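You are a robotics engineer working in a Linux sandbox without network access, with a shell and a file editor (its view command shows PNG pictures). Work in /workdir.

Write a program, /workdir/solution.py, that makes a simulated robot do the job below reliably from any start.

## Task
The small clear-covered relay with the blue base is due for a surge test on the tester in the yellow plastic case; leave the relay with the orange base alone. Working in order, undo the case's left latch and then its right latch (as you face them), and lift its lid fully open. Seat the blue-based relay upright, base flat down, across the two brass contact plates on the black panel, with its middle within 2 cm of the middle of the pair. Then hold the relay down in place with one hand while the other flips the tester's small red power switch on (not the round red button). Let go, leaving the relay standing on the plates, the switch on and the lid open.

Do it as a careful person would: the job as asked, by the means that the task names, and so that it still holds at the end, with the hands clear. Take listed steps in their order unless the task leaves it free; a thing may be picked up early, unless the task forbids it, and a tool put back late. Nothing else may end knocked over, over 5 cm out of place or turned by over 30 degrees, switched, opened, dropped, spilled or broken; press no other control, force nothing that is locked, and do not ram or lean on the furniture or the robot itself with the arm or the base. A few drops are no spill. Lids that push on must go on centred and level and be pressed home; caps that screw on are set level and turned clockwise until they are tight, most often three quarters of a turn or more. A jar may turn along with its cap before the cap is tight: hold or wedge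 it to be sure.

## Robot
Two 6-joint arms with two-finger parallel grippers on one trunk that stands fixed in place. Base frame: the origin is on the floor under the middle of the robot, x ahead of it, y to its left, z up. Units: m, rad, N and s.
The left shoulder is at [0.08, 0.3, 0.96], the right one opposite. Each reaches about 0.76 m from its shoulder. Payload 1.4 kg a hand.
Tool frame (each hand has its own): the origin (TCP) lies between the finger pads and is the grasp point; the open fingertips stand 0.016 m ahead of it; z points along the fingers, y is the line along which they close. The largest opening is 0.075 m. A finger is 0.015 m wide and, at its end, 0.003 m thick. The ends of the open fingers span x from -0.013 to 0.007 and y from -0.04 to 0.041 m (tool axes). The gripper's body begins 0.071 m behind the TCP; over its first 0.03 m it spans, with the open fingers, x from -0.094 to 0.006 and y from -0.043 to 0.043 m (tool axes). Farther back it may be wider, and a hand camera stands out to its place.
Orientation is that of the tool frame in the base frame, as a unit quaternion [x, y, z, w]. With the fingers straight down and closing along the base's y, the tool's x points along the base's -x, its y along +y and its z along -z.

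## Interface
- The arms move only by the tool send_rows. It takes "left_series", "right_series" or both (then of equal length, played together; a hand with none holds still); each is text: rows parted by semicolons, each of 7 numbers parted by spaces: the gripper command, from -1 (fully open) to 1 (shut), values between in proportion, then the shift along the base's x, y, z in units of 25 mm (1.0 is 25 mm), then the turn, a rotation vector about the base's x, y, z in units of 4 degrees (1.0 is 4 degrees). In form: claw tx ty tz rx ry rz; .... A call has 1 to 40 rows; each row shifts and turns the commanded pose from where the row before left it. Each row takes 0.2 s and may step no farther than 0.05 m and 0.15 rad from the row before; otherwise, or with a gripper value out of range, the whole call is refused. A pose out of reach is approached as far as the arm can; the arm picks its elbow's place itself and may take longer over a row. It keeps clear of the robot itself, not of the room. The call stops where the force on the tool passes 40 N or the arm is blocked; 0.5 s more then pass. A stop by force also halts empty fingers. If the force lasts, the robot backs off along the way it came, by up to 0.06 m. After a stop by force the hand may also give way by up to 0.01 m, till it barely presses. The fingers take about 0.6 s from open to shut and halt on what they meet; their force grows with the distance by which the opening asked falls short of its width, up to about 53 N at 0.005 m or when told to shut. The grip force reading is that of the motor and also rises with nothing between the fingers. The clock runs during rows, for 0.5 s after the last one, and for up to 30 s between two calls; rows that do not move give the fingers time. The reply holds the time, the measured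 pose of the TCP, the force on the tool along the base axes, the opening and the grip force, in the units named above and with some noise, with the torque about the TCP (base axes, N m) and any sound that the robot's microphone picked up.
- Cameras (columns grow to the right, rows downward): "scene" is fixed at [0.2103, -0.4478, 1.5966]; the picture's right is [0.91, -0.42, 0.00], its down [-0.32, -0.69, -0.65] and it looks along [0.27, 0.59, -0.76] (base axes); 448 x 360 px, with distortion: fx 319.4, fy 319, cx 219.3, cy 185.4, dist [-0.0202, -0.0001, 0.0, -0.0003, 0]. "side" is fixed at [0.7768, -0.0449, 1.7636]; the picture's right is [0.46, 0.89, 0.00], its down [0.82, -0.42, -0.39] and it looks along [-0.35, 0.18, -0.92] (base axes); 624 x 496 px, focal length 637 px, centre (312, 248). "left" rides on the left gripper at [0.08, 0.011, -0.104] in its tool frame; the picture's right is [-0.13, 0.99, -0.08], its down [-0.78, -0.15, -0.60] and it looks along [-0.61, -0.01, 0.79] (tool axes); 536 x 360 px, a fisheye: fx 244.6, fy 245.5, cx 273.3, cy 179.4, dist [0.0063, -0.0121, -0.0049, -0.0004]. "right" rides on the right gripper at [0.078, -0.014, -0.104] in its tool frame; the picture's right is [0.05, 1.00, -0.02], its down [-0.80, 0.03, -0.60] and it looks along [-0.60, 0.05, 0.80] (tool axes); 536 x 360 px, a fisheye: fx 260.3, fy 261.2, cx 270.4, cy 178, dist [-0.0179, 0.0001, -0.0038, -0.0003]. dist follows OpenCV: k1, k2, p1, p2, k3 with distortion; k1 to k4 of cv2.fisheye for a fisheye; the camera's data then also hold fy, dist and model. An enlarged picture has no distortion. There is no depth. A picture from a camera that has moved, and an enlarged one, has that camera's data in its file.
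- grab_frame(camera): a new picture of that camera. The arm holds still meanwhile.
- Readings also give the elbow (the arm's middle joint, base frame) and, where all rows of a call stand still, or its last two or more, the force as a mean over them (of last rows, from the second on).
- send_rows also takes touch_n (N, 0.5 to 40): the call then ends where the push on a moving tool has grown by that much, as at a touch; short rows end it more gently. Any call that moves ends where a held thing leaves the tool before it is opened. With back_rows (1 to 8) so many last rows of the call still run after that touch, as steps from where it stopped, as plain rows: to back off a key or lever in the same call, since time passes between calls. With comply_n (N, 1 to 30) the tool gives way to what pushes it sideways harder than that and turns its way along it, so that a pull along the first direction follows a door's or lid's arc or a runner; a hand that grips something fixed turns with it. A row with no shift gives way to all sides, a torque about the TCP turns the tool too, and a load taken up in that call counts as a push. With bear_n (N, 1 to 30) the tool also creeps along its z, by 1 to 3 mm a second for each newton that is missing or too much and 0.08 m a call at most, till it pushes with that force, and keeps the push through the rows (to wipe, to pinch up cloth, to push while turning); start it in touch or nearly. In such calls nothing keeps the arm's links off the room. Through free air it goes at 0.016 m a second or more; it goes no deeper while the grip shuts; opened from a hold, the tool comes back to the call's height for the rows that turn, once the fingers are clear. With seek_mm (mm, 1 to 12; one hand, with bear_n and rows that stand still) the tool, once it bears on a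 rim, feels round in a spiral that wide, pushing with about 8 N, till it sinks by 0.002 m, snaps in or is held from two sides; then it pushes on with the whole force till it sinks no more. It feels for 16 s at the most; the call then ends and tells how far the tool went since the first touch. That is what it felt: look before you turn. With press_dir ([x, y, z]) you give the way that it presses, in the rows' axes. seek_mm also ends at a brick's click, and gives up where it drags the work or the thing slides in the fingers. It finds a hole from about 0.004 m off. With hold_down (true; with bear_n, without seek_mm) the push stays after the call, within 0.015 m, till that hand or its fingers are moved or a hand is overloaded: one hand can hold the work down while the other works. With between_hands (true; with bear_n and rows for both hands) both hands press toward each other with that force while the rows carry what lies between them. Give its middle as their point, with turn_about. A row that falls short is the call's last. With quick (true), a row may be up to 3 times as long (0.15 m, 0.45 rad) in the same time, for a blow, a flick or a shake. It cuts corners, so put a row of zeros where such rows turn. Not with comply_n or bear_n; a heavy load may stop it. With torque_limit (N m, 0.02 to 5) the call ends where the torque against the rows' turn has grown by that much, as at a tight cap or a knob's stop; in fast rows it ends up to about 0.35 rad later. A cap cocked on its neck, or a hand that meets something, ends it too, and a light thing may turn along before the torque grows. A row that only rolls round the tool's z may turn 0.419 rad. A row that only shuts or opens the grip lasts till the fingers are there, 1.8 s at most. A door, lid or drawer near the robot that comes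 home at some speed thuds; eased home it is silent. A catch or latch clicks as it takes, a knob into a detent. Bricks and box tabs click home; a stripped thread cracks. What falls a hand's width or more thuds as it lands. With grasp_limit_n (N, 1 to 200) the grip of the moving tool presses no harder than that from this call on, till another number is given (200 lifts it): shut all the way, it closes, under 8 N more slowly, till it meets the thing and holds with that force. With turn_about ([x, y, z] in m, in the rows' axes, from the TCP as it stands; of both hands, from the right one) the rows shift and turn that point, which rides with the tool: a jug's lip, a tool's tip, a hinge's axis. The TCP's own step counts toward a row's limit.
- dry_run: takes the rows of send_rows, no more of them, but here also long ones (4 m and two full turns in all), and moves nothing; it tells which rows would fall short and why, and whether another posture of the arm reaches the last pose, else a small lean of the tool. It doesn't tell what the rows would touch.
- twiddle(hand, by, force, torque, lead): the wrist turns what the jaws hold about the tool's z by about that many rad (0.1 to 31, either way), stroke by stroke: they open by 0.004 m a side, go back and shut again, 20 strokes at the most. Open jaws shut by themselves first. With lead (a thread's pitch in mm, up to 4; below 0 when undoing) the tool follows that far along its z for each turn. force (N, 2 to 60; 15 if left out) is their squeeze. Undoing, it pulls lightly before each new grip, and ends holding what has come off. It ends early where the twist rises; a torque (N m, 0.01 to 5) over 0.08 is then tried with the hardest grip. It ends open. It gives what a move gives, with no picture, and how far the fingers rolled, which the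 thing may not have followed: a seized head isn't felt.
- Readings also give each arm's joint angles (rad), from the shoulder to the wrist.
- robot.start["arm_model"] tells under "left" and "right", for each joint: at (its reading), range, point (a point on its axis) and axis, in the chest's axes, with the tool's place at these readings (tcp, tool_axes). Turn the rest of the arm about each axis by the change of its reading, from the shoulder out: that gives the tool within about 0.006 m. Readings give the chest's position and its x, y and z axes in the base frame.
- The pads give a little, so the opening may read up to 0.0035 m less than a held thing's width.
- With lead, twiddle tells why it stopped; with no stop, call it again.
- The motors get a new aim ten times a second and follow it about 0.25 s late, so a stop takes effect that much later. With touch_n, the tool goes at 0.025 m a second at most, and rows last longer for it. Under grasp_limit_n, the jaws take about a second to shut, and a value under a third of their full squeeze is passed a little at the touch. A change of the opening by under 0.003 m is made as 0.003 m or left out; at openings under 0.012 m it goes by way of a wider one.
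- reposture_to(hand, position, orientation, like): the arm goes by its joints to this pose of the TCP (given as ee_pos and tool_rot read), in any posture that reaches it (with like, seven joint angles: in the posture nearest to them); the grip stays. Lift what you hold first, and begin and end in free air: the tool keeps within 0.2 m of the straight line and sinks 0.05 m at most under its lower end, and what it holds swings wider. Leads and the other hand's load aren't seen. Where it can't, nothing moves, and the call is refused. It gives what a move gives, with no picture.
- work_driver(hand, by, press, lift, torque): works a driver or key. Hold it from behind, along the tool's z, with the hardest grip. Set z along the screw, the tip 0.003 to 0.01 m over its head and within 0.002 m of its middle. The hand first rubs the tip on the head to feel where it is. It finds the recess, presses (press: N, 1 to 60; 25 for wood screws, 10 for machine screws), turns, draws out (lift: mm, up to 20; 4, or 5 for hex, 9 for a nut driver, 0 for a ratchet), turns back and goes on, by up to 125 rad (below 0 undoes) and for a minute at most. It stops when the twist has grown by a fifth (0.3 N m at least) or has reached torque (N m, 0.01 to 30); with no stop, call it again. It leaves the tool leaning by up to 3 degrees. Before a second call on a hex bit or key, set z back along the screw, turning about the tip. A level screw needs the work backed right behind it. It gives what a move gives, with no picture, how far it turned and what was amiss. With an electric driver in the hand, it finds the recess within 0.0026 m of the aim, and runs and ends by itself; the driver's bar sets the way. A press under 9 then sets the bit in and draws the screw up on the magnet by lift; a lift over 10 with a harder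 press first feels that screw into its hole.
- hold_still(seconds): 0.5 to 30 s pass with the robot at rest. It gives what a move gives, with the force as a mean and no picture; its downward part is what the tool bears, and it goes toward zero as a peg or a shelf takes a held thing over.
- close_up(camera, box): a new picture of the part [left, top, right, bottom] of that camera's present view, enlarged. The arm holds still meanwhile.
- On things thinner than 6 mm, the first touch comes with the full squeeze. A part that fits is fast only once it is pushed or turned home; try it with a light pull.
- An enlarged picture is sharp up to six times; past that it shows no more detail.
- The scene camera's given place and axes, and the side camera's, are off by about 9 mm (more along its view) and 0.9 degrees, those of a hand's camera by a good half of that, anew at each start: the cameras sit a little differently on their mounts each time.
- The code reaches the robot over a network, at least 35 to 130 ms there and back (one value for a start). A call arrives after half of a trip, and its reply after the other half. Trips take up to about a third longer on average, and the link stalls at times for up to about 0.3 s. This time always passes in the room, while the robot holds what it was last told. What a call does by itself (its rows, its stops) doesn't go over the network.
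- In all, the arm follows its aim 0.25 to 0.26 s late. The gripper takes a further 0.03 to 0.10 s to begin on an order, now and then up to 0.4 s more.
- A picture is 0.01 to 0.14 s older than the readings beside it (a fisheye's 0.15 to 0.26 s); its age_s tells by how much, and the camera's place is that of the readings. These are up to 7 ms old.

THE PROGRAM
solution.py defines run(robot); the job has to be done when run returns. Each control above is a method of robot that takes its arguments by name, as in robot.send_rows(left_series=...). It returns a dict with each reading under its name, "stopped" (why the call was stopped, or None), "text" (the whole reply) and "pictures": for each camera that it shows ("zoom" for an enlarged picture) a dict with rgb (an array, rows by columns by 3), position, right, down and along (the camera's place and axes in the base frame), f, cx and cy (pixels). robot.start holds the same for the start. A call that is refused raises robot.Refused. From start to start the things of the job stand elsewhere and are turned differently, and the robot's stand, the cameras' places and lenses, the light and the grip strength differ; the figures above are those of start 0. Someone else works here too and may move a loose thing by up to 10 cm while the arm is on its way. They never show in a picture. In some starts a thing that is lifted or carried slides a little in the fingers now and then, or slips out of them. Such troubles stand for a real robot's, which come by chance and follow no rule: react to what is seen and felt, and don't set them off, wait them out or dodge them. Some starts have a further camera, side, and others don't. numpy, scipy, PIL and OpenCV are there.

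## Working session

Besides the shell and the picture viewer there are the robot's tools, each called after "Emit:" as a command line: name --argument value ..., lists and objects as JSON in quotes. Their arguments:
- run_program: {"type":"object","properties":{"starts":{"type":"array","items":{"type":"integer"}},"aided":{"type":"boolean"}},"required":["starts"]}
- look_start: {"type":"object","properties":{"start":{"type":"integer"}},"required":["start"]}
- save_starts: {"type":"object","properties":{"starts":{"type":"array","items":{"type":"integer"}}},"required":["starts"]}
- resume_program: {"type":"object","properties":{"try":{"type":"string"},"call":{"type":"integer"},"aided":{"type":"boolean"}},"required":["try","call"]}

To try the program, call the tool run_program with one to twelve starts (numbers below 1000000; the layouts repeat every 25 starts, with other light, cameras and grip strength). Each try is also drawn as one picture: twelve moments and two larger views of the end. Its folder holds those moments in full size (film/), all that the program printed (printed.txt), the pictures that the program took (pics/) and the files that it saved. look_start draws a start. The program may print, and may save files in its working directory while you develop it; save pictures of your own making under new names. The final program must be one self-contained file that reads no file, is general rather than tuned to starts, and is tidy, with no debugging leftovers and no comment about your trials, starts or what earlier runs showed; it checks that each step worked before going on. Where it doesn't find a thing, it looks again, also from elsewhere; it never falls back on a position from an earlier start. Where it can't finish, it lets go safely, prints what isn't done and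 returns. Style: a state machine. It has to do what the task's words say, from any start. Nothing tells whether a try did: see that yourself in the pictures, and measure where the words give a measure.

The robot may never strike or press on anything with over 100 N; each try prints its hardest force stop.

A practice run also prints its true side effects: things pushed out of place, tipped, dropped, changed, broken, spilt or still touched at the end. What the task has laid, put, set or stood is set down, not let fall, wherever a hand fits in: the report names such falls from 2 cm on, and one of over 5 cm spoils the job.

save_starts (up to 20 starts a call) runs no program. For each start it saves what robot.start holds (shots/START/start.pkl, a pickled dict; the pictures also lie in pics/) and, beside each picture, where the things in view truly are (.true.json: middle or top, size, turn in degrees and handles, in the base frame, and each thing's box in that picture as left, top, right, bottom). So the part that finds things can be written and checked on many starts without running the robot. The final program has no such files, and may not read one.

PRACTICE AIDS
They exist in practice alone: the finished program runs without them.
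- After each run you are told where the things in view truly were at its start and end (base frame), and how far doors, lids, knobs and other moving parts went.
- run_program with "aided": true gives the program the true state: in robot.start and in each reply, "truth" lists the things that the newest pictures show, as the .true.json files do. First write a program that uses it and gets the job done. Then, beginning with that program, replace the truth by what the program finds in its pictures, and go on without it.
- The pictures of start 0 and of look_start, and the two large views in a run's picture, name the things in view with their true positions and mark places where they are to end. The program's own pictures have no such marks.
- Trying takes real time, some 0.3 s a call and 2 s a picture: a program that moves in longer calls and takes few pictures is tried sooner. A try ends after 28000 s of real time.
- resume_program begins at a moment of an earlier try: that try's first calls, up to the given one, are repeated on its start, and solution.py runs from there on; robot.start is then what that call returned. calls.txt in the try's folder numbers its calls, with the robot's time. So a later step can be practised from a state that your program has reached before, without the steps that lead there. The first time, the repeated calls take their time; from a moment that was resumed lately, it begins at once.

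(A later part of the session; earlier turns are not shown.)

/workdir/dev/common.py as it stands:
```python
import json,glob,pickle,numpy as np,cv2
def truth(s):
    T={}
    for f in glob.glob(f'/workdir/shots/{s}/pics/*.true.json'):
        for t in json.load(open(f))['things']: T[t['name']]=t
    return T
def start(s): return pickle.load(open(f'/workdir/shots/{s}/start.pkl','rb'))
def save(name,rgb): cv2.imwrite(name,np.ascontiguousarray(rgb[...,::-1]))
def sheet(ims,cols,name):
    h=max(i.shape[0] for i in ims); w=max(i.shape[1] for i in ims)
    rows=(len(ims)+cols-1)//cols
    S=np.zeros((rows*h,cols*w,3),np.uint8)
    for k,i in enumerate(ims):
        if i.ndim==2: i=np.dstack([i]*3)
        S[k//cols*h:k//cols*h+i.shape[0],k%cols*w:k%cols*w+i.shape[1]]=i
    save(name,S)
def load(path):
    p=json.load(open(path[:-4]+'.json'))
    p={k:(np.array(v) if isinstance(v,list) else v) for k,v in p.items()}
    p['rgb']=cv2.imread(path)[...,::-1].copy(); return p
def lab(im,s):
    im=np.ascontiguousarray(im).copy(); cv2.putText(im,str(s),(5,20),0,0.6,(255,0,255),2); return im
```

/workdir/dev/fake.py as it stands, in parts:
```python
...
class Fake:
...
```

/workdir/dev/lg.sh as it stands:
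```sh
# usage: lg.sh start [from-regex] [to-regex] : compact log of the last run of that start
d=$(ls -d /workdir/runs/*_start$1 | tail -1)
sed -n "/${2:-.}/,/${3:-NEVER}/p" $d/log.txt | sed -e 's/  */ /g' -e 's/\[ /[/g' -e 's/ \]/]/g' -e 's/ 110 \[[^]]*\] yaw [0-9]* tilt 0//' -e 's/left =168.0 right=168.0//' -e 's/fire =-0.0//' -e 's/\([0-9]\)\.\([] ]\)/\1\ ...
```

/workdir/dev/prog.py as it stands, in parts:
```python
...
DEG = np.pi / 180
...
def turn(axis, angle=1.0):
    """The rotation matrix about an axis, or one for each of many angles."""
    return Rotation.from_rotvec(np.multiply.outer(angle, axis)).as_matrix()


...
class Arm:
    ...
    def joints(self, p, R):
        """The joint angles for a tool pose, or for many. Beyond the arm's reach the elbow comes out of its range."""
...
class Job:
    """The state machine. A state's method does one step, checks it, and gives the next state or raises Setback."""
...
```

Emit:
run_program --starts '[10,1,2,4,5,7,11,12]' --aided true

```text
start 10: the program ran to its end; ended at 392 s after 224 calls; force stops 0; side effects: none; picture: runs/023_start10/film.png
truly, at the start (base frame, m): surge counter tester left latch middle [0.497, 0.036, 0.851], turned to 0.0 degrees (shut 0.0, open 168.0); surge counter tester right latch middle [0.596, -0.136, 0.851], turned to 0.0 degrees (shut 0.0, open 168.0); surge counter tester lid middle [0.653, 0.011, 0.877], turned to -0.0 degrees (shut 0.0, open 105.0); 24 volt relay middle [0.521, -0.151, 0.774], turned -51.0 degrees; 110 volt relay middle [0.576, -0.271, 0.774], turned -136.0 degrees; deep black case left latch middle [0.607, -0.435, 0.966], turned to 0.0 degrees (shut 0.0, open 168.0); deep black case left handle middle [0.719, -0.275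, 0.849], turned to -0.0 degrees (shut 0.0, open 90.0); surge counter tester middle [0.635, 0.001, 0.795], turned -60.0 degrees
truly, at the end (base frame, m): surge counter tester left latch middle [0.503, 0.04, 0.775], turned to 168.0 degrees (shut 0.0, open 168.0); surge counter tester right latch middle [0.594, -0.135, 0.775], turned to 168.0 degrees (shut 0.0, open 168.0); surge counter tester lid middle [0.816, 0.091, 0.947], turned to 105.0 degrees (shut 0.0, open 105.0); 24 volt relay middle [0.694, -0.055, 0.858], turned -62.0 degrees; counter tester contact pad top [0.697, -0.055, 0.829], turned -63.0 degrees; surge counter tester power switch middle [0.589, 0.086, 0.84], turned to 18.0 degrees (shut -18.0, open 18.0); deep black case left latch middle [0.607, -0.435, 0.966], turned to 0.0 degrees (shut 0.0, open 168.0); 110 volt relay middle [0.576, -0.271, 0.774], turned -136.0 degrees; surge counter tester fire button middle [0.604, 0.026, 0.832], slid to -0.0 (shut 0.0, open 0.004)
truly, parts that move: surge counter tester left latch turns from 0 (shut) to 168 (open) degrees: 0 at the start, 0 to 168 on the way, 168 at the end; surge counter tester right latch turns from 0 (shut) to 168 (open) degrees: 0 at the start, 0 to 168 on the way, 168 at the end; surge counter tester lid turns from 0 (shut) to 105 (open) degrees: -0 at the start, -0 to 105 on the way, 105 at the end; deep black case left latch turns from 0 (shut) to 168 (open) degrees: 0 at the start, 0 to 0 on the way, 0 at the end; deep black case left handle turns from 0 (shut) to 90 (open) degrees: -0 at the start, -0 to -0 on the way, -0 at the end; deep black case lid turns from 0 (shut) to 100 (open) degrees: -0 at the start, -0 to -0 on the way, -0 at the end; surge counter tester power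 switch turns from -18 (shut) to 18 (open) degrees: -18 at the start, -18 to 18 on the way, 18 at the end; surge counter tester fire button slides from 0 (shut) to 4 (open) mm: -0 at the start, -0 to -0 on the way, -0 at the end
Setback in switching on while the relay is held down: the right arm was stopped: row 9 (row 9: the arm would meet the other arm; short by 0.035 m and 0.052 rad).
calls 225 cpu 104

start 1: the program ran to its end; ended at 274 s after 143 calls; force stops 0; side effects: none; picture: runs/023_start1/film.png
truly, at the start (base frame, m): surge counter tester left latch middle [0.507, 0.029, 0.86], turned to 0.0 degrees (shut 0.0, open 168.0); surge counter tester right latch middle [0.627, -0.129, 0.86], turned to 0.0 degrees (shut 0.0, open 168.0); surge counter tester lid middle [0.665, 0.024, 0.885], turned to -0.0 degrees (shut 0.0, open 105.0); 24 volt relay middle [0.397, -0.035, 0.782], turned -33.0 degrees; 110 volt relay middle [0.572, -0.248, 0.782], turned -136.0 degrees; deep black case left latch middle [0.603, -0.412, 0.975], turned to 0.0 degrees (shut 0.0, open 168.0); deep black case left handle middle [0.715, -0.252, 0.858], turned to -0.0 degrees (shut 0.0, open 90.0); flat black case right latch middle [0.244, 0.621, 0.878], turned to 0.0 degrees (shut 0.0, open 168.0); surge counter tester middle [0.648, 0.011, 0.803], turned -53.0 degrees
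truly, at the end (base frame, m): surge counter tester left latch middle [0.47, 0.019, 0.784], turned to 168.0 degrees (shut 0.0, open 168.0); surge counter tester right latch middle [0.58, -0.147, 0.784], turned to 168.0 degrees (shut 0.0, open 168.0); surge counter tester lid middle [0.776, 0.102, 0.955], turned to 105.0 degrees (shut 0.0, open 105.0); 24 volt relay middle [0.685, -0.055, 0.866], turned 24.0 degrees; counter tester contact pad top [0.674, -0.056, 0.837], turned -57.0 degrees; surge counter tester power switch middle [0.545, 0.069, 0.849], turned to -18.0 degrees (shut -18.0, open 18.0); surge counter tester fire button middle [0.573, 0.015, 0.841], slid to -0.0 (shut 0.0, open 0.004); surge counter tester middle [0.614, -0.005, 0.803], turned -57.0 degrees; 110 volt relay middle [0.572, -0.248, 0.782], turned -136.0 degrees; deep black case left handle middle [0.715, -0.252, 0.858], turned to -0.0 degrees (shut 0.0, open 90.0); deep black case left latch middle [0.603, -0.412, 0.975], turned to 0.0 degrees (shut 0.0, open 168.0)
truly, parts that move: surge counter tester left latch turns from 0 (shut) to 168 (open) degrees: 0 at the start, 0 to 168 on the way, 168 at the end; surge counter tester right latch turns from 0 (shut) to 168 (open) degrees: 0 at the start, 0 to 168 on the way, 168 at the end; surge counter tester lid turns from 0 (shut) to 105 (open) degrees: -0 at the start, -0 to 105 on the way, 105 at the end; deep black case left latch turns from 0 (shut) to 168 (open) degrees: 0 at the start, 0 to 0 on the way, 0 at the end; deep black case left handle turns from 0 (shut) to 90 (open) degrees: -0 at the start, -0 to -0 on the way, -0 at the end; flat black case right latch turns from 0 (shut) to 168 (open) degrees: 0 at the start, 0 to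 0 on the way, 0 at the end; deep black case lid turns from 0 (shut) to 100 (open) degrees: -0 at the start, -0 to -0 on the way, -0 at the end; surge counter tester power switch turns from -18 (shut) to 18 (open) degrees: -18 at the start, -18 to -18 on the way, -18 at the end
Setback in switching on while the relay is held down: the right arm was stopped: row 7 (row 7: the arm would meet the other arm; short by 0.033 m and 0.035 rad).
Setback in switching on while the relay is held down: the right arm was stopped: row 8 (row 8: the arm would meet the other arm; short by 0.009 m and 0.017 rad).
Setback in letting go: the left arm was stopped: row 1 (row 1: the arm would meet the other arm; short by 0.012 m and 0.0 rad).
Setback in switching on while the relay is held down: the right arm was stopped: row 9 (row 9: the arm would meet the other arm; short by 0.024 m and 0.035 rad).
Setback in letting go: the left arm was stopped: row 1 (row 1: the arm would meet the other arm; short by 0.011 m and 0.0 rad).
Setback in switching on while the relay is held down: the right arm was stopped: row 8 (row 8: the arm would meet the other arm; short by 0.008 m and 0.017 rad).
aborted
calls 144 cpu 64

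start 2: the program ran to its end; ended at 348 s after 184 calls; force stops 0; side effects: none; picture: runs/023_start2/film.png
truly, at the start (base frame, m): surge counter tester left latch middle [0.488, 0.073, 0.851], turned to 0.0 degrees (shut 0.0, open 168.0); surge counter tester right latch middle [0.61, -0.083, 0.851], turned to 0.0 degrees (shut 0.0, open 168.0); surge counter tester lid middle [0.646, 0.071, 0.877], turned to -0.0 degrees (shut 0.0, open 105.0); 24 volt relay middle [0.4, -0.076, 0.774], turned -115.0 degrees; 110 volt relay middle [0.518, -0.223, 0.774], turned -141.0 degrees; deep black case left latch middle [0.534, -0.389, 0.966], turned to 0.0 degrees (shut 0.0, open 168.0); surge counter tester middle [0.629, 0.057, 0.795], turned -52.0 degrees; deep black case left handle middle [0.66, -0.24, 0.849], turned to -0.0 degrees (shut 0.0, open 90.0)
truly, at the end (base frame, m): surge counter tester left latch middle [0.49, 0.068, 0.777], turned to 160.2 degrees (shut 0.0, open 168.0); surge counter tester right latch middle [0.614, -0.087, 0.775], turned to 168.0 degrees (shut 0.0, open 168.0); surge counter tester lid middle [0.794, 0.174, 0.947], turned to 105.0 degrees (shut 0.0, open 105.0); 24 volt relay middle [0.708, 0.013, 0.858], turned -136.0 degrees; counter tester contact pad top [0.702, 0.01, 0.829], turned -53.0 degrees; surge counter tester power switch middle [0.571, 0.131, 0.84], turned to 18.0 degrees (shut -18.0, open 18.0); deep black case left latch middle [0.534, -0.389, 0.966], turned to 0.0 degrees (shut 0.0, open 168.0); 110 volt relay middle [0.518, -0.223, 0.774], turned -141.0 degrees; surge counter tester fire button middle [0.596, 0.075, 0.832], slid to -0.0 (shut 0.0, open 0.004)
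truly, parts that move: surge counter tester left latch turns from 0 (shut) to 168 (open) degrees: 0 at the start, 0 to 168 on the way, 160.2 at the end; surge counter tester right latch turns from 0 (shut) to 168 (open) degrees: 0 at the start, 0 to 168 on the way, 168 at the end; surge counter tester lid turns from 0 (shut) to 105 (open) degrees: -0 at the start, -0 to 105 on the way, 105 at the end; deep black case left latch turns from 0 (shut) to 168 (open) degrees: 0 at the start, 0 to 0 on the way, 0 at the end; deep black case left handle turns from 0 (shut) to 90 (open) degrees: -0 at the start, -0 to -0 on the way, -0 at the end; deep black case lid turns from 0 (shut) to 100 (open) degrees: -0 at the start, -0 to -0 on the way, -0 at the end; surge counter tester power switch turns from -18 (shut) to 18 (open) degrees: -18 at the start, -18 to 18 on the way, 18 at the end; surge counter tester fire button slides from 0 (shut) to 4 (open) mm: -0 at the start, -0 to -0 on the way, -0 at the end
Setback in switching on while the relay is held down: the right arm was stopped: row 6 (row 6: the arm would meet the other arm; short by 0.025 m and 0.035 rad).
Setback in switching on while the relay is held down: the right arm was stopped: row 8 (row 8: the arm would meet the other arm; short by 0.014 m and 0.017 rad).
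Setback in letting go: the left arm was stopped: row 1 (row 1: the arm would meet the other arm; short by 0.009 m and 0.0 rad).
calls 185 cpu 91

start 4: the program ran to its end; ended at 117 s after 52 calls; force stops 0; side effects: none; picture: runs/023_start4/film.png
truly, at the start (base frame, m): surge counter tester left latch middle [0.512, -0.263, 0.863], turned to 0.0 degrees (shut 0.0, open 168.0); surge counter tester right latch middle [0.438, -0.447, 0.863], turned to 0.0 degrees (shut 0.0, open 168.0); surge counter tester lid middle [0.589, -0.401, 0.889], turned to -0.0 degrees (shut 0.0, open 105.0); 24 volt relay middle [0.229, -0.399, 0.786], turned 172.0 degrees; flat black case right latch middle [0.595, 0.336, 0.881], turned to 0.0 degrees (shut 0.0, open 168.0); surge counter tester middle [0.569, -0.393, 0.807], turned -112.0 degrees; 110 volt relay middle [0.323, -0.566, 0.786], turned -180.0 degrees; flat black case handle middle [0.625, 0.518, 0.798], turned to -0.0 degrees (shut 0.0, open 90.0); deep black case left handle middle [0.424, -0.668, 0.861], turned to -0.0 degrees (shut 0.0, open 90.0); flat black case lid middle [0.799, 0.491, 0.914], turned to -0.0 degrees (shut 0.0, open 100.0); deep black case left latch middle [0.233, -0.707, 0.978], turned to 0.0 degrees (shut 0.0, open 168.0)
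truly, at the end (base frame, m): surge counter tester left latch middle [0.512, -0.263, 0.863], turned to 0.0 degrees (shut 0.0, open 168.0); surge counter tester right latch middle [0.438, -0.447, 0.863], turned to 0.0 degrees (shut 0.0, open 168.0); surge counter tester lid middle [0.589, -0.401, 0.889], turned to -0.0 degrees (shut 0.0, open 105.0); 24 volt relay middle [0.229, -0.399, 0.786], turned 172.0 degrees; counter tester contact pad top [0.561, -0.471, 0.841], turned -112.0 degrees; surge counter tester middle [0.569, -0.393, 0.807], turned -112.0 degrees; 110 volt relay middle [0.323, -0.566, 0.786], turned -180.0 degrees; flat black case right latch middle [0.595, 0.336, 0.881], turned to 0.0 degrees (shut 0.0, open 168.0); deep black case left handle middle [0.424, -0.668, 0.861], turned to -0.0 degrees (shut 0.0, open 90.0)
truly, parts that move: surge counter tester left latch turns from 0 (shut) to 168 (open) degrees: 0 at the start, 0 to 0 on the way, 0 at the end; surge counter tester right latch turns from 0 (shut) to 168 (open) degrees: 0 at the start, 0 to 0 on the way, 0 at the end; surge counter tester lid turns from 0 (shut) to 105 (open) degrees: -0 at the start, -0 to -0 on the way, -0 at the end; flat black case right latch turns from 0 (shut) to 168 (open) degrees: 0 at the start, 0 to 0 on the way, 0 at the end; flat black case handle turns from 0 (shut) to 90 (open) degrees: -0 at the start, -0 to -0 on the way, -0 at the end; deep black case left handle turns from 0 (shut) to 90 (open) degrees: -0 at the start, -0 to -0 on the way, -0 at the end; flat black case lid turns from 0 (shut) to 100 (open) degrees: -0 at the start, -0 to -0 on the way, -0 at the end; deep black case left latch turns from 0 (shut) to 168 (open) degrees: 0 at the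 start, 0 to 0 on the way, 0 at the end
Setback in undoing the left latch: the hasp doesn't hang open.
Setback in undoing the left latch: the hasp doesn't hang open.
Setback in undoing the left latch: the hasp doesn't hang open.
Setback in undoing the left latch: the hasp doesn't hang open.
aborted
calls 53 cpu 31

start 5: the program ran to its end; ended at 395 s after 228 calls; force stops 0; side effects: none; picture: runs/023_start5/film.png
truly, at the start (base frame, m): surge counter tester left latch middle [0.511, 0.152, 0.863], turned to 0.0 degrees (shut 0.0, open 168.0); surge counter tester right latch middle [0.614, -0.017, 0.863], turned to 0.0 degrees (shut 0.0, open 168.0); surge counter tester lid middle [0.668, 0.132, 0.889], turned to -0.0 degrees (shut 0.0, open 105.0); 24 volt relay middle [0.517, -0.171, 0.786], turned 98.0 degrees; deep black case left latch middle [0.653, -0.313, 0.978], turned to 0.0 degrees (shut 0.0, open 168.0); 110 volt relay middle [0.61, -0.153, 0.786], turned -132.0 degrees; surge counter tester middle [0.649, 0.12, 0.807], turned -59.0 degrees; deep black case left handle middle [0.753, -0.146, 0.861], turned to -0.0 degrees (shut 0.0, open 90.0)
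truly, at the end (base frame, m): surge counter tester left latch middle [0.516, 0.174, 0.787], turned to 168.0 degrees (shut 0.0, open 168.0); surge counter tester right latch middle [0.592, -0.009, 0.79], turned to 152.9 degrees (shut 0.0, open 168.0); surge counter tester lid middle [0.83, 0.213, 0.958], turned to 105.0 degrees (shut 0.0, open 105.0); 24 volt relay middle [0.712, 0.062, 0.87], turned 157.0 degrees; counter tester contact pad top [0.706, 0.072, 0.841], turned -65.0 degrees; surge counter tester power switch middle [0.603, 0.216, 0.852], turned to 18.0 degrees (shut -18.0, open 18.0); deep black case left latch middle [0.653, -0.313, 0.978], turned to 0.0 degrees (shut 0.0, open 168.0); surge counter tester fire button middle [0.616, 0.156, 0.844], slid to -0.0 (shut 0.0, open 0.004); 110 volt relay middle [0.61, -0.153, 0.786], turned -132.0 degrees
truly, parts that move: surge counter tester left latch turns from 0 (shut) to 168 (open) degrees: 0 at the start, 0 to 168 on the way, 168 at the end; surge counter tester right latch turns from 0 (shut) to 168 (open) degrees: 0 at the start, 0 to 168 on the way, 152.9 at the end; surge counter tester lid turns from 0 (shut) to 105 (open) degrees: -0 at the start, -0 to 105 on the way, 105 at the end; deep black case left latch turns from 0 (shut) to 168 (open) degrees: 0 at the start, 0 to 0 on the way, 0 at the end; deep black case left handle turns from 0 (shut) to 90 (open) degrees: -0 at the start, -0 to -0 on the way, -0 at the end; deep black case lid turns from 0 (shut) to 100 (open) degrees: -0 at the start, -0 to -0 on the way, -0 at the end; surge counter tester power switch turns from -18 (shut) to 18 (open) degrees: -18 at the start, -18 to 18 on the way, 18 at the end; surge counter tester fire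 button slides from 0 (shut) to 4 (open) mm: -0 at the start, -0 to -0 on the way, -0 at the end
Setback in undoing the right latch: the right arm was stopped: row 6 (row 6: the arm can't take that pose from this posture; short by 0.004 m and 0.0 rad).
Setback in seating the relay on the plates: the left arm was stopped: row 1 (row 1: the arm is stretched; short by 0.003 m and 0.0 rad).
calls 229 cpu 79

start 7: the program ran to its end; ended at 340 s after 191 calls; force stops 0; side effects: surge was pushed out of place; picture: runs/023_start7/film.png
truly, at the start (base frame, m): surge counter tester left latch middle [0.504, -0.315, 0.863], turned to 0.0 degrees (shut 0.0, open 168.0); surge counter tester right latch middle [0.429, -0.498, 0.863], turned to 0.0 degrees (shut 0.0, open 168.0); surge counter tester lid middle [0.58, -0.453, 0.888], turned to -0.0 degrees (shut 0.0, open 105.0); 24 volt relay middle [0.299, -0.57, 0.785], turned -56.0 degrees; 110 volt relay middle [0.345, -0.628, 0.785], turned -176.0 degrees; deep black case left latch middle [0.263, -0.774, 0.978], turned to 0.0 degrees (shut 0.0, open 168.0); flat black case right latch middle [0.643, 0.424, 0.881], turned to 0.0 degrees (shut 0.0, open 168.0); deep black case left handle middle [0.451, -0.723, 0.861], turned to -0.0 degrees (shut 0.0, open 90.0); flat black case handle middle [0.662, 0.608, 0.797], turned to -0.0 degrees (shut 0.0, open 90.0); surge counter tester middle [0.56, -0.445, 0.806], turned -113.0 degrees
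truly, at the end (base frame, m): surge counter tester left latch middle [0.411, -0.234, 0.787], turned to 168.0 degrees (shut 0.0, open 168.0); surge counter tester right latch middle [0.326, -0.413, 0.787], turned to 168.0 degrees (shut 0.0, open 168.0); surge counter tester lid middle [0.64, -0.452, 0.958], turned to 105.0 degrees (shut 0.0, open 105.0); 24 volt relay middle [0.457, -0.449, 0.869], turned -16.0 degrees; counter tester contact pad top [0.452, -0.446, 0.84], turned -115.0 degrees; surge counter tester power switch middle [0.492, -0.271, 0.852], turned to -18.0 degrees (shut -18.0, open 18.0); surge counter tester fire button middle [0.461, -0.323, 0.844], slid to -0.0 (shut 0.0, open 0.004); surge counter tester middle [0.464, -0.369, 0.806], turned -115.0 degrees; 110 volt relay middle [0.345, -0.628, 0.785], turned -176.0 degrees; deep black case left latch middle [0.263, -0.774, 0.978], turned to 0.0 degrees (shut 0.0, open 168.0)
truly, parts that move: surge counter tester left latch turns from 0 (shut) to 168 (open) degrees: 0 at the start, 0 to 168 on the way, 168 at the end; surge counter tester right latch turns from 0 (shut) to 168 (open) degrees: 0 at the start, 0 to 168 on the way, 168 at the end; surge counter tester lid turns from 0 (shut) to 105 (open) degrees: -0 at the start, -0 to 105 on the way, 105 at the end; deep black case left latch turns from 0 (shut) to 168 (open) degrees: 0 at the start, 0 to 0 on the way, 0 at the end; flat black case right latch turns from 0 (shut) to 168 (open) degrees: 0 at the start, 0 to 0 on the way, 0 at the end; deep black case left handle turns from 0 (shut) to 90 (open) degrees: -0 at the start, -0 to -0 on the way, -0 at the end; flat black case handle turns from 0 (shut) to 90 (open) degrees: -0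 at the start, -0 to -0 on the way, -0 at the end; surge counter tester power switch turns from -18 (shut) to 18 (open) degrees: -18 at the start, -18 to -17 on the way, -18 at the end
Setback in switching on while the relay is held down: the left hand doesn't see the tester where it was.
Setback in switching on while the relay is held down: the left hand doesn't see the tester where it was.
Setback in switching on while the relay is held down: the left hand doesn't see the tester where it was.
Setback in switching on while the relay is held down: the left hand doesn't see the tester where it was.
aborted
calls 192 cpu 87

start 11: the program ran to its end; ended at 214 s after 99 calls; force stops 0; side effects: surge was pushed out of place; picture: runs/023_start11/film.png
truly, at the start (base frame, m): surge counter tester left latch middle [0.462, -0.277, 0.865], turned to 0.0 degrees (shut 0.0, open 168.0); surge counter tester right latch middle [0.428, -0.473, 0.865], turned to 0.0 degrees (shut 0.0, open 168.0); surge counter tester lid middle [0.567, -0.396, 0.891], turned to -0.0 degrees (shut 0.0, open 105.0); 24 volt relay middle [0.328, -0.508, 0.788], turned -19.0 degrees; 110 volt relay middle [0.328, -0.596, 0.788], turned -174.0 degrees; flat black case right latch middle [0.587, 0.417, 0.883], turned to 0.0 degrees (shut 0.0, open 168.0); deep black case left latch middle [0.253, -0.745, 0.98], turned to 0.0 degrees (shut 0.0, open 168.0); deep black case left handle middle [0.439, -0.686, 0.863], turned to -0.0 degrees (shut 0.0, open 90.0); flat black case handle middle [0.598, 0.601, 0.8], turned to -0.0 degrees (shut 0.0, open 90.0); surge counter tester middle [0.545, -0.392, 0.809], turned -100.0 degrees
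truly, at the end (base frame, m): surge counter tester left latch middle [0.43, -0.231, 0.79], turned to 168.0 degrees (shut 0.0, open 168.0); surge counter tester right latch middle [0.396, -0.427, 0.79], turned to 168.0 degrees (shut 0.0, open 168.0); surge counter tester lid middle [0.709, -0.38, 0.961], turned to 105.0 degrees (shut 0.0, open 105.0); 24 volt relay middle [0.328, -0.508, 0.788], turned -19.0 degrees; counter tester contact pad top [0.527, -0.425, 0.843], turned -100.0 degrees; surge counter tester power switch middle [0.518, -0.246, 0.855], turned to -18.0 degrees (shut -18.0, open 18.0); surge counter tester fire button middle [0.502, -0.304, 0.847], slid to -0.0 (shut 0.0, open 0.004); surge counter tester middle [0.518, -0.347, 0.809], turned -100.0 degrees; deep black case left handle middle [0.439, -0.686, 0.863], turned to -0.0 degrees (shut 0.0, open 90.0); flat black case right latch middle [0.587, 0.417, 0.883], turned to 0.0 degrees (shut 0.0, open 168.0)
truly, parts that move: surge counter tester left latch turns from 0 (shut) to 168 (open) degrees: 0 at the start, 0 to 168 on the way, 168 at the end; surge counter tester right latch turns from 0 (shut) to 168 (open) degrees: 0 at the start, 0 to 168 on the way, 168 at the end; surge counter tester lid turns from 0 (shut) to 105 (open) degrees: -0 at the start, -0 to 105 on the way, 105 at the end; flat black case right latch turns from 0 (shut) to 168 (open) degrees: 0 at the start, 0 to 0 on the way, 0 at the end; deep black case left latch turns from 0 (shut) to 168 (open) degrees: 0 at the start, 0 to 0 on the way, 0 at the end; deep black case left handle turns from 0 (shut) to 90 (open) degrees: -0 at the start, -0 to -0 on the way, -0 at the end; flat black case handle turns from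 0 (shut) to 90 (open) degrees: -0 at the start, -0 to -0 on the way, -0 at the end; surge counter tester fire button slides from 0 (shut) to 4 (open) mm: -0 at the start, -0 to -0 on the way, -0 at the end
Setback in opening the lid: the right hand doesn't see the tester where it was.
Setback in opening the lid: the right hand doesn't see the tester where it was.
Setback in opening the lid: the right hand doesn't see the tester where it was.
Setback in opening the lid: the right hand doesn't see the tester where it was.
aborted
calls 100 cpu 62

start 12: the program ran to its end; ended at 243 s after 133 calls; force stops 0; side effects: none; picture: runs/023_start12/film.png
truly, at the start (base frame, m): surge counter tester left latch middle [0.456, 0.127, 0.863], turned to 0.0 degrees (shut 0.0, open 168.0); surge counter tester right latch middle [0.591, -0.019, 0.863], turned to 0.0 degrees (shut 0.0, open 168.0); surge counter tester lid middle [0.614, 0.138, 0.888], turned to -0.0 degrees (shut 0.0, open 105.0); 24 volt relay middle [0.503, -0.112, 0.785], turned -94.0 degrees; deep black case left latch middle [0.61, -0.314, 0.978], turned to 0.0 degrees (shut 0.0, open 168.0); 110 volt relay middle [0.568, -0.153, 0.785], turned -133.0 degrees; surge counter tester middle [0.598, 0.123, 0.806], turned -47.0 degrees; deep black case left handle middle [0.712, -0.147, 0.861], turned to -0.0 degrees (shut 0.0, open 90.0)
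truly, at the end (base frame, m): surge counter tester left latch middle [0.453, 0.124, 0.787], turned to 168.0 degrees (shut 0.0, open 168.0); surge counter tester right latch middle [0.588, -0.021, 0.787], turned to 168.0 degrees (shut 0.0, open 168.0); surge counter tester lid middle [0.742, 0.256, 0.958], turned to 105.0 degrees (shut 0.0, open 105.0); 24 volt relay middle [0.673, 0.081, 0.869], turned -107.0 degrees; counter tester contact pad top [0.666, 0.084, 0.84], turned -47.0 degrees; surge counter tester power switch middle [0.524, 0.191, 0.852], turned to 18.0 degrees (shut -18.0, open 18.0); surge counter tester fire button middle [0.555, 0.137, 0.844], slid to -0.0 (shut 0.0, open 0.004); deep black case left latch middle [0.61, -0.314, 0.978], turned to 0.0 degrees (shut 0.0, open 168.0); 110 volt relay middle [0.568, -0.153, 0.785], turned -133.0 degrees; surge counter tester middle [0.599, 0.124, 0.806], turned -47.0 degrees
truly, parts that move: surge counter tester left latch turns from 0 (shut) to 168 (open) degrees: 0 at the start, 0 to 168 on the way, 168 at the end; surge counter tester right latch turns from 0 (shut) to 168 (open) degrees: 0 at the start, 0 to 168 on the way, 168 at the end; surge counter tester lid turns from 0 (shut) to 105 (open) degrees: -0 at the start, -0 to 105 on the way, 105 at the end; deep black case left latch turns from 0 (shut) to 168 (open) degrees: 0 at the start, 0 to 0 on the way, 0 at the end; deep black case left handle turns from 0 (shut) to 90 (open) degrees: -0 at the start, -0 to -0 on the way, -0 at the end; deep black case lid turns from 0 (shut) to 100 (open) degrees: -0 at the start, -0 to -0 on the way, -0 at the end; surge counter tester power switch turns from -18 (shut) to 18 (open) degrees: -18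 at the start, -18 to 18 on the way, 18 at the end; surge counter tester fire button slides from 0 (shut) to 4 (open) mm: -0 at the start, -0 to -0 on the way, -0 at the end
calls 134 cpu 59
```

```bash
cd /workdir/dev && cat > lag.py <<'E'
import sys
from common import *
from prog import *
import fake
np.set_printoptions(precision=1,suppress=True,linewidth=200)
_j=Job(fake.Fake(0))
def data(d):
    out=[]
    for e in pickle.load(open(d+'/rows.pkl','rb')):
        a=getattr(_j.scene,e['side']); a.foot=e['foot']
        p,R=e['aim']; qs=[a.joints(p,R)]
        for row in e['rows'].split(';'):
            v=np.array(row.split(),float); p=p+v[1:4]*.025; R=turn(v[4:]*4*DEG)@R; qs.append(a.joints(p,R))
        e['qs']=np.array(qs); e['q']=a.joints(np.array(e['ee_pos']),Rotation.from_quat(e['tool_rot']).as_matrix())
        J=np.array(e['joint angles']); e['J']=np.r_[J[0],J[1],J[3],J[4],J[5]-np.pi/2,J[6]]; e['arm']=a
        e['w']='/'.join([w for w in e['who'] if w not in('new','_rows','send','line','run')][-2:])
        out.append(e)
    return out
if __name__=='__main__':
    D=data(sorted(glob.glob(f'/workdir/runs/*_start{sys.argv[1]}'))[-1])
    E=np.array([e['J']-e['q'] for e in D]); print('J-q',E.mean(0)*1000,E.std(0)*1000)
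    prev={}
    for e in D:
        if int(sys.argv[2])<=e['n']<=int(sys.argv[3]): print(e['n'],e['side'][0],e['w'][-14:],'elb %.2f'%e['J'][2],'daim',((e['qs'][-1]-e['qs'][0])*1000).round(),'dq',((e['q']-prev.get(e['side'],e['q']))*1000).round(),'lag',((e['qs'][-1]-e['q'])*1000).round())
        prev[e['side']]=e['q']
E
python3 lag.py 10 85 112 | sed -e 's/\.\([] ]\)/\1/g' -e 's/  */ /g'
```

```text
J-q [223.8 -0.6 0.1 0.5 246.2 225.5] [486.9 1.1 1.8 1.8 591.4 586.4]
86 r travel/travel elb 2.38 daim [ -400 482 818 -1797 -324 -256] dq [ -404 460 828 -1785 -315 -265] lag [ -4 19 -4 -13 -8 -8]
89 r travel/travel elb 2.33 daim [ 32 120 -57 -65 5 7] dq [ 26 125 -49 -70 1 2] lag [ 3 14 -11 -8 -4 -4]
91 r travel/travel elb 1.62 daim [ 316 -606 -722 1836 265 249] dq [ 317 -598 -711 1819 253 245] lag [ 1 6 -23 8 8 1]
93 r travel/travel elb 2.00 daim [ 163 689 404 -1412 134 -1426] dq [ 161 678 384 -1397 136 -1415] lag [ 3 17 -3 -7 7 -11]
95 r e_tester/reach elb 1.83 daim [ -29 177 -190 90 -80 -78] dq [ -20 178 -172 69 -67 -76] lag [ -5 15 -21 14 -6 -12]
96 r reach/settle elb 1.81 daim [ -4 12 -15 7 -4 -7] dq [ -3 13 -22 17 -2 -9] lag [ -7 14 -13 3 -8 -11]
97 r e_tester/nudge elb 1.73 daim [ -4 93 -78 -15 -2 -3] dq [ -5 89 -73 0 -2 -4] lag [ -6 18 -19 -12 -8 -10]
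98 r de_tester/grip elb 1.73 daim [0 0 0 0 0 0] dq [ -2 1 -1 -14 -6 -3] lag [ -4 18 -17 2 -2 -7]
99 r r/slide_tester elb 1.84 daim [ 9 -44 166 103 -1 41] dq [ 5 -49 106 -61 -4 -3] lag [ 1 23 43 165 2 37]
100 r r/slide_tester elb 1.93 daim [ 5 -49 94 -39 5 5] dq [ 5 -53 97 -38 4 5] lag [ 1 26 40 164 3 36]
101 r e_tester/relax elb 1.93 daim [ -1 -26 -40 -164 -3 -36] dq [ 1 1 -2 -13 -1 1] lag [-1 -1 2 13 1 -1]
102 r de_tester/grip elb 1.93 daim [0 0 0 0 0 0] dq [-1 -1 1 11 -2 1] lag [ 0 -0 1 2 3 -2]
103 r e_tester/nudge elb 2.10 daim [ 15 -272 172 101 9 12] dq [ 17 -270 168 105 10 12] lag [-2 -2 5 -1 2 -2]
104 r travel/travel elb 1.65 daim [-195 -622 -465 1278 -163 1393] dq [-192 -624 -450 1272 -158 1386] lag [ -5 -0 -11 4 -3 4]
106 r travel/travel elb 2.20 daim [ -373 621 561 -1512 -387 -322] dq [ -376 605 549 -1496 -387 -311] lag [ -1 16 0 -12 -4 -7]
108 r ve_relay/reach elb 2.19 daim [ 54 113 -25 -102 144 136] dq [ 48 111 -13 -99 128 128] lag [ 5 18 -11 -15 12 1]
109 r reach/settle elb 2.18 daim [ 3 15 -11 -8 6 1] dq [ 5 13 -3 -15 13 1] lag [ 3 21 -20 -7 5 1]
110 r ve_relay/nudge elb 2.12 daim [ 17 132 -65 -72 12 12] dq [ 17 131 -67 -65 12 13] lag [ 2 23 -17 -14 5 1]
111 r e_relay/settle elb 2.11 daim [-0 6 -4 -4 -1 0] dq [ 2 8 -8 -1 1 1] lag [ 0 20 -13 -17 3 -0]
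112 r ove_relay/grip elb 2.11 daim [0 0 0 0 0 0] dq [-0 0 -1 -8 -2 -1] lag [ 1 20 -12 -10 5 1]
```

```bash
cd /workdir/dev && cat > lag2.py <<'E'
from lag import *
for d in sorted(glob.glob('/workdir/runs/023_*')):
    D=data(d); prev={}
    for side in('left','right'):
        L=[]
        for e in D:
            if e['side']==side:
                if side in prev and e['w'].split('/')[-1] in('travel','reach','settle') and not e['stopped']:
                    step=e['qs'][-1]-e['qs'][max(0,len(e['qs'])-3)]; lag=e['qs'][-1]-e['q']
                    if abs(lag).max()<.1: L.append((step,lag,e['J'][2]))
                prev[side]=1
        if len(L)<8: continue
        S,G=np.array([l[0] for l in L]),np.array([l[1] for l in L])*1000
        s=''
        for j in range(6):
            up,dn=G[S[:,j]>.02,j],G[S[:,j]<-.02,j]
            s+=' | %3.0f±%2.0f %3.0f±%2.0f'%(up.mean() if len(up) else 0,up.std() if len(up) else 0,dn.mean() if len(dn) else 0,dn.std() if len(dn) else 0)
        print(d[-7:],side[0],s)
E
python3 lag2.py; sh lg.sh 5 | grep -n "==\|!!" | cut -c1-130
```

```text
_start1 l  |   2± 3  -3± 1 |  15± 4  -8± 7 |   7± 5 -14± 6 |   6± 7   1± 5 |   5± 2 -10± 3 |   5± 2  -6± 3
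_start1 r  |   4± 4  -6± 0 |  14± 8 -14± 8 |   1± 6 -16± 8 |   9± 7  -3± 9 |   8± 2  -3± 0 |   2± 4  -3± 2
start10 l  |   1± 3  -4± 4 |  13± 6  -3± 5 |  -2± 7  -5± 6 |  10± 5  -5± 9 |   8± 3  -9± 2 |   2± 5  -5± 5
start10 r  |   3± 5  -1± 2 |  17± 7  -5± 6 |   1±13 -20±19 |  10± 7 -12± 5 |   8± 4  -5± 5 |   8± 7  -8± 6
start11 r  |  -2± 4  -8± 4 |  16± 4  -6± 2 |   5± 5 -13± 6 |   5± 5  -7± 6 |  -0± 0 -16± 4 |   4± 5  -6± 4
start12 l  |   2± 5  -4± 2 |  17± 6  -9±10 |   3±14 -18± 7 |   4± 3  -6±10 |   7± 3 -10± 1 |   4± 6  -7± 5
start12 r  |   4± 1  -6± 3 |  26±18   8±12 |  -7±11 -34±35 |  15±17   2±14 |   0± 0   0± 0 |   9± 3  -3± 5
_start2 l  |   2± 3  -4± 2 |  17± 4  -6± 5 |   3± 9 -16± 8 |   7± 6   2±11 |   6± 3 -10± 3 |   5± 2  -7± 4
_start2 r  |   9± 7  -3± 0 |   7± 9 -16± 9 |  15±13  -2±12 |   7± 8 -17±10 |  11± 4  -5± 3 |   8± 3   0± 3
_start4 r  |   4± 2  -5± 1 |  12± 3  -7± 3 |   7± 0   0± 0 |   8± 3  -3± 2 |   5± 0  -8± 2 |   3± 3  -5± 1
_start5 l  |   2± 2  -3± 2 |  23± 8  -7± 6 |  12±17 -25±32 |  11±16  -3±11 |   2± 2  -2± 8 |   4± 2 -10± 3
_start5 r  |   5± 0   0± 0 |  -0±13  -4± 5 | -18±18 -17±17 |  33±11   9±12 |   7± 0   0± 0 |   6± 2  -6± 4
_start7 l  |   3± 3  -4± 1 |  15± 2  -7± 3 |   4± 8  -7± 5 |   7± 4 -12± 5 |   2± 1  -7± 1 |   0± 0   0± 0
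_start7 r  |  -2± 6  -9± 4 |  11± 5  -3± 4 |   3± 5 -18± 8 |  12± 4  -6± 7 |   1± 9 -13± 4 |   2± 3  -9± 4
19:[17] == SURVEY -> LEFT_LATCH cpu 12 t 29 TRUE case [667.5 132.1 757] -58.6 left =0.0 right=0.0 lid=-0.0 24 [180.3 -286.4 29] ya
37:[30] == LEFT_LATCH -> RIGHT_LATCH cpu 16 t 55 TRUE case [668.3 132.6 757] -58.9 left =168.0 right=0.0 lid=-0.0 24 [181.8 -286.4
48:[38] !! SETBACK the right arm was stopped: row 6 (row 6: the arm can't take that pose from this posture; short by 0.004 m and 0
73:[58] == RIGHT_LATCH -> OPEN_LID cpu 21 t 107 TRUE case [669.4 132.4 757] -58.8 left =168.0 right=152.5 lid=-0.0 24 [180.5 -287.
90:[71] == OPEN_LID -> SEAT_RELAY cpu 29 t 137 TRUE case [676.8 137.9 757] -62.5 left =168.0 right=152.5 lid=105.0 24 [200.3 -284.
93:[73] == SEAT_RELAY -> BRING_NEAR cpu 30 t 146 TRUE case [676.8 137.9 757] -62.5 left =168.0 right=152.5 lid=105.0 24 [200.3 -28
119:[97] == BRING_NEAR -> SEAT_RELAY cpu 33 t 179 TRUE case [662.5 144.7 757] -66.4 left =168.0 right=152.6 lid=105.0 24 [230.9 -2
137:[110] !! SETBACK the left arm was stopped: row 1 (row 1: the arm is stretched; short by 0.003 m and 0.0 rad) TRUE case [662.5 
151:[123] == SEAT_RELAY -> BRING_NEAR cpu 40 t 225 TRUE case [662.5 144.7 757] -66.4 left =168.0 right=152.6 lid=105.0 24 [78.2 2.
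176:[146] == BRING_NEAR -> SEAT_RELAY cpu 43 t 257 TRUE case [643.5 140.1 757] -67.7 left =168.0 right=152.7 lid=105.0 24 [78.1 3.
210:[170] == SEAT_RELAY -> SWITCH_ON cpu 59 t 294 TRUE case [643.5 140.1 757] -67.7 left =168.0 right=152.7 lid=105.0 24 [86.3 1.9
256:[205] == SWITCH_ON -> PUT_BACK cpu 70 t 349 TRUE case [644.4 140.3 757] -67.8 left =168.0 right=152.8 lid=105.0 24 [87 0.8 113
275:[222] == PUT_BACK -> PUT_BACK cpu 74 t 380 TRUE case [673.9 139.6 757] -64.6 left =168.0 right=152.9 lid=105.0 24 [86.5 1.2 11
278:[224] == PUT_BACK -> CHECK cpu 75 t 384 TRUE case [673.9 139.6 757] -64.6 left =168.0 right=152.9 lid=105.0 24 [86.5 1.2 113] 
285:[229] == CHECK -> DONE cpu 79 t 395 TRUE case [673.9 139.6 757] -64.6 left =168.0 right=152.9 lid=105.0 24 [86.5 1.2 113] yaw 
```

```bash
cd /workdir/dev && python3 lag.py 5 104 122 | sed -e 's/\.\([] ]\)/\1/g' -e 's/  */ /g'; python3 - <<'E'
from lag import *
L=[]
for d in sorted(glob.glob('/workdir/runs/023_*')):
    for e in data(d):
        if e['w'].split('/')[-1] in('travel','reach','settle') and not e['stopped']:
            lag=e['qs'][-1]-e['q']
            if abs(lag[[0,4,5]]).max()<.05: L.append([e['J'][2],*lag*1000])
L=np.array(L)
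for lo,hi in zip((0,.6,.8,1,1.2,1.5,1.8,2.2),(.6,.8,1,1.2,1.5,1.8,2.2,3)):
    m=(L[:,0]>lo)&(L[:,0]<=hi); print(lo,hi,m.sum(),L[m,1:].mean(0),L[m,1:].std(0))
E
```

```text
J-q [340.9 -0.2 0.4 -0.1 155.5 -31.8] [434 2.5 5.3 3.3 532.3 561.4]
104 l ve_relay/nudge elb 0.62 daim [ -20 146 -173 19 -14 -17] dq [ -16 133 -148 -3 -14 -21] lag [ -3 31 -38 14 2 -10]
105 l e_relay/settle elb 0.63 daim [ -3 -4 18 -10 -0 -4] dq [-3 6 -4 2 2 -4] lag [ -2 21 -17 3 1 -9]
106 l ove_relay/grip elb 0.62 daim [0 0 0 0 0 0] dq [-0 6 -9 0 -1 -2] lag [-2 15 -7 2 2 -7]
107 l ve_relay/nudge elb 0.56 daim [ 0 -34 -91 125 0 0] dq [ -0 -12 -51 113 -0 1] lag [ -2 -6 -47 15 2 -8]
108 l travel/travel elb 0.41 daim [ 379 -118 -78 73 -439 -410] dq [ 374 -107 -162 126 -437 -411] lag [ 3 -17 37 -38 0 -6]
110 l e_relay/settle elb 0.34 daim [ 2 94 -217 113 -6 -10] dq [ 1 52 -87 35 -6 -3] lag [ 4 25 -93 40 0 -13]
111 l let_go/relax elb 0.34 daim [0 0 0 0 0 0] dq [-1 -8 22 -9 -0 -1] lag [ 1 8 -22 9 0 1]
112 l feel/nudge elb 0.49 daim [ 0 -55 159 -104 0 0] dq [ 1 -43 153 -101 -1 1] lag [ -0 -4 -17 7 1 0]
113 l feel/nudge elb 0.58 daim [ -1 -13 73 -60 -1 -0] dq [ -1 -30 89 -78 -0 -1] lag [ -0 13 -33 25 1 1]
114 l feel/nudge elb 0.64 daim [ -0 -12 72 -60 -0 -0] dq [ 0 -14 49 -62 2 -0] lag [ -1 15 -10 27 -1 1]
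115 l feel/nudge elb 0.73 daim [ -0 -21 89 -68 -0 -0] dq [ -3 -43 103 -92 -2 -2] lag [ 1 37 -24 50 0 3]
116 l let_go/grip elb 0.74 daim [0 0 0 0 0 0] dq [ 3 -1 4 0 1 -1] lag [ -1 38 -28 50 -1 4]
117 l let_go/nudge elb 0.96 daim [ 6 -203 243 -39 5 4] dq [ 5 -172 226 -8 0 -1] lag [ 0 7 -12 19 3 9]
118 r let_go/relax elb 1.57 daim [ 8 11 41 -38 8 11] dq [ 0 -1 22 -22 0 0] lag [ -0 1 -22 22 -0 -0]
119 l travel/travel elb 1.46 daim [ 43 -1138 556 998 -115 -124] dq [ 45 -1117 501 1018 -112 -116] lag [ -1 -14 43 -1 0 1]
121 r travel/travel elb 1.71 daim [ 13 552 170 -474 -20 -72] dq [ 9 562 150 -467 -18 -66] lag [ 3 -9 -2 15 -2 -6]
0 0.6 9 [  1.3  -9.6  -7.8 -11.9   3.3  -0.4] [ 1.8 17.  36.5 21.8  2.8  6. ]
0.6 0.8 17 [  0.1  11.2 -28.4   3.4   1.   -0.6] [ 3.9 19.4 20.6 16.5  5.6  5.5]
0.8 1 49 [ -0.7  10.1 -16.    5.5   0.8   0.9] [ 5.3 21.4 24.5 17.9  6.6  6.2]
1 1.2 41 [ 0.3  9.9 -4.5 -3.5 -1.1 -1.3] [ 4.8 13.8 17.5 10.   5.5  5.7]
1.2 1.5 85 [ -1.3  33.1 -16.9 -28.4   2.6   0.2] [ 11.9 114.4  41.7 128.5   7.3   5.8]
1.5 1.8 142 [ 0.4 -1.7 -2.   6.4  0.4  0.1] [ 7.5 11.6 12.8 11.8  7.   7.1]
1.8 2.2 50 [ 0.8 10.3 -1.6 -6.5  0.4 -0.1] [ 7.1 10.8 14.1 10.4 10.   6.6]
2.2 3 18 [-4.1 11.  -1.4 -6.6 -5.4  0.2] [7.  4.3 8.8 7.8 9.2 7.1]
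```

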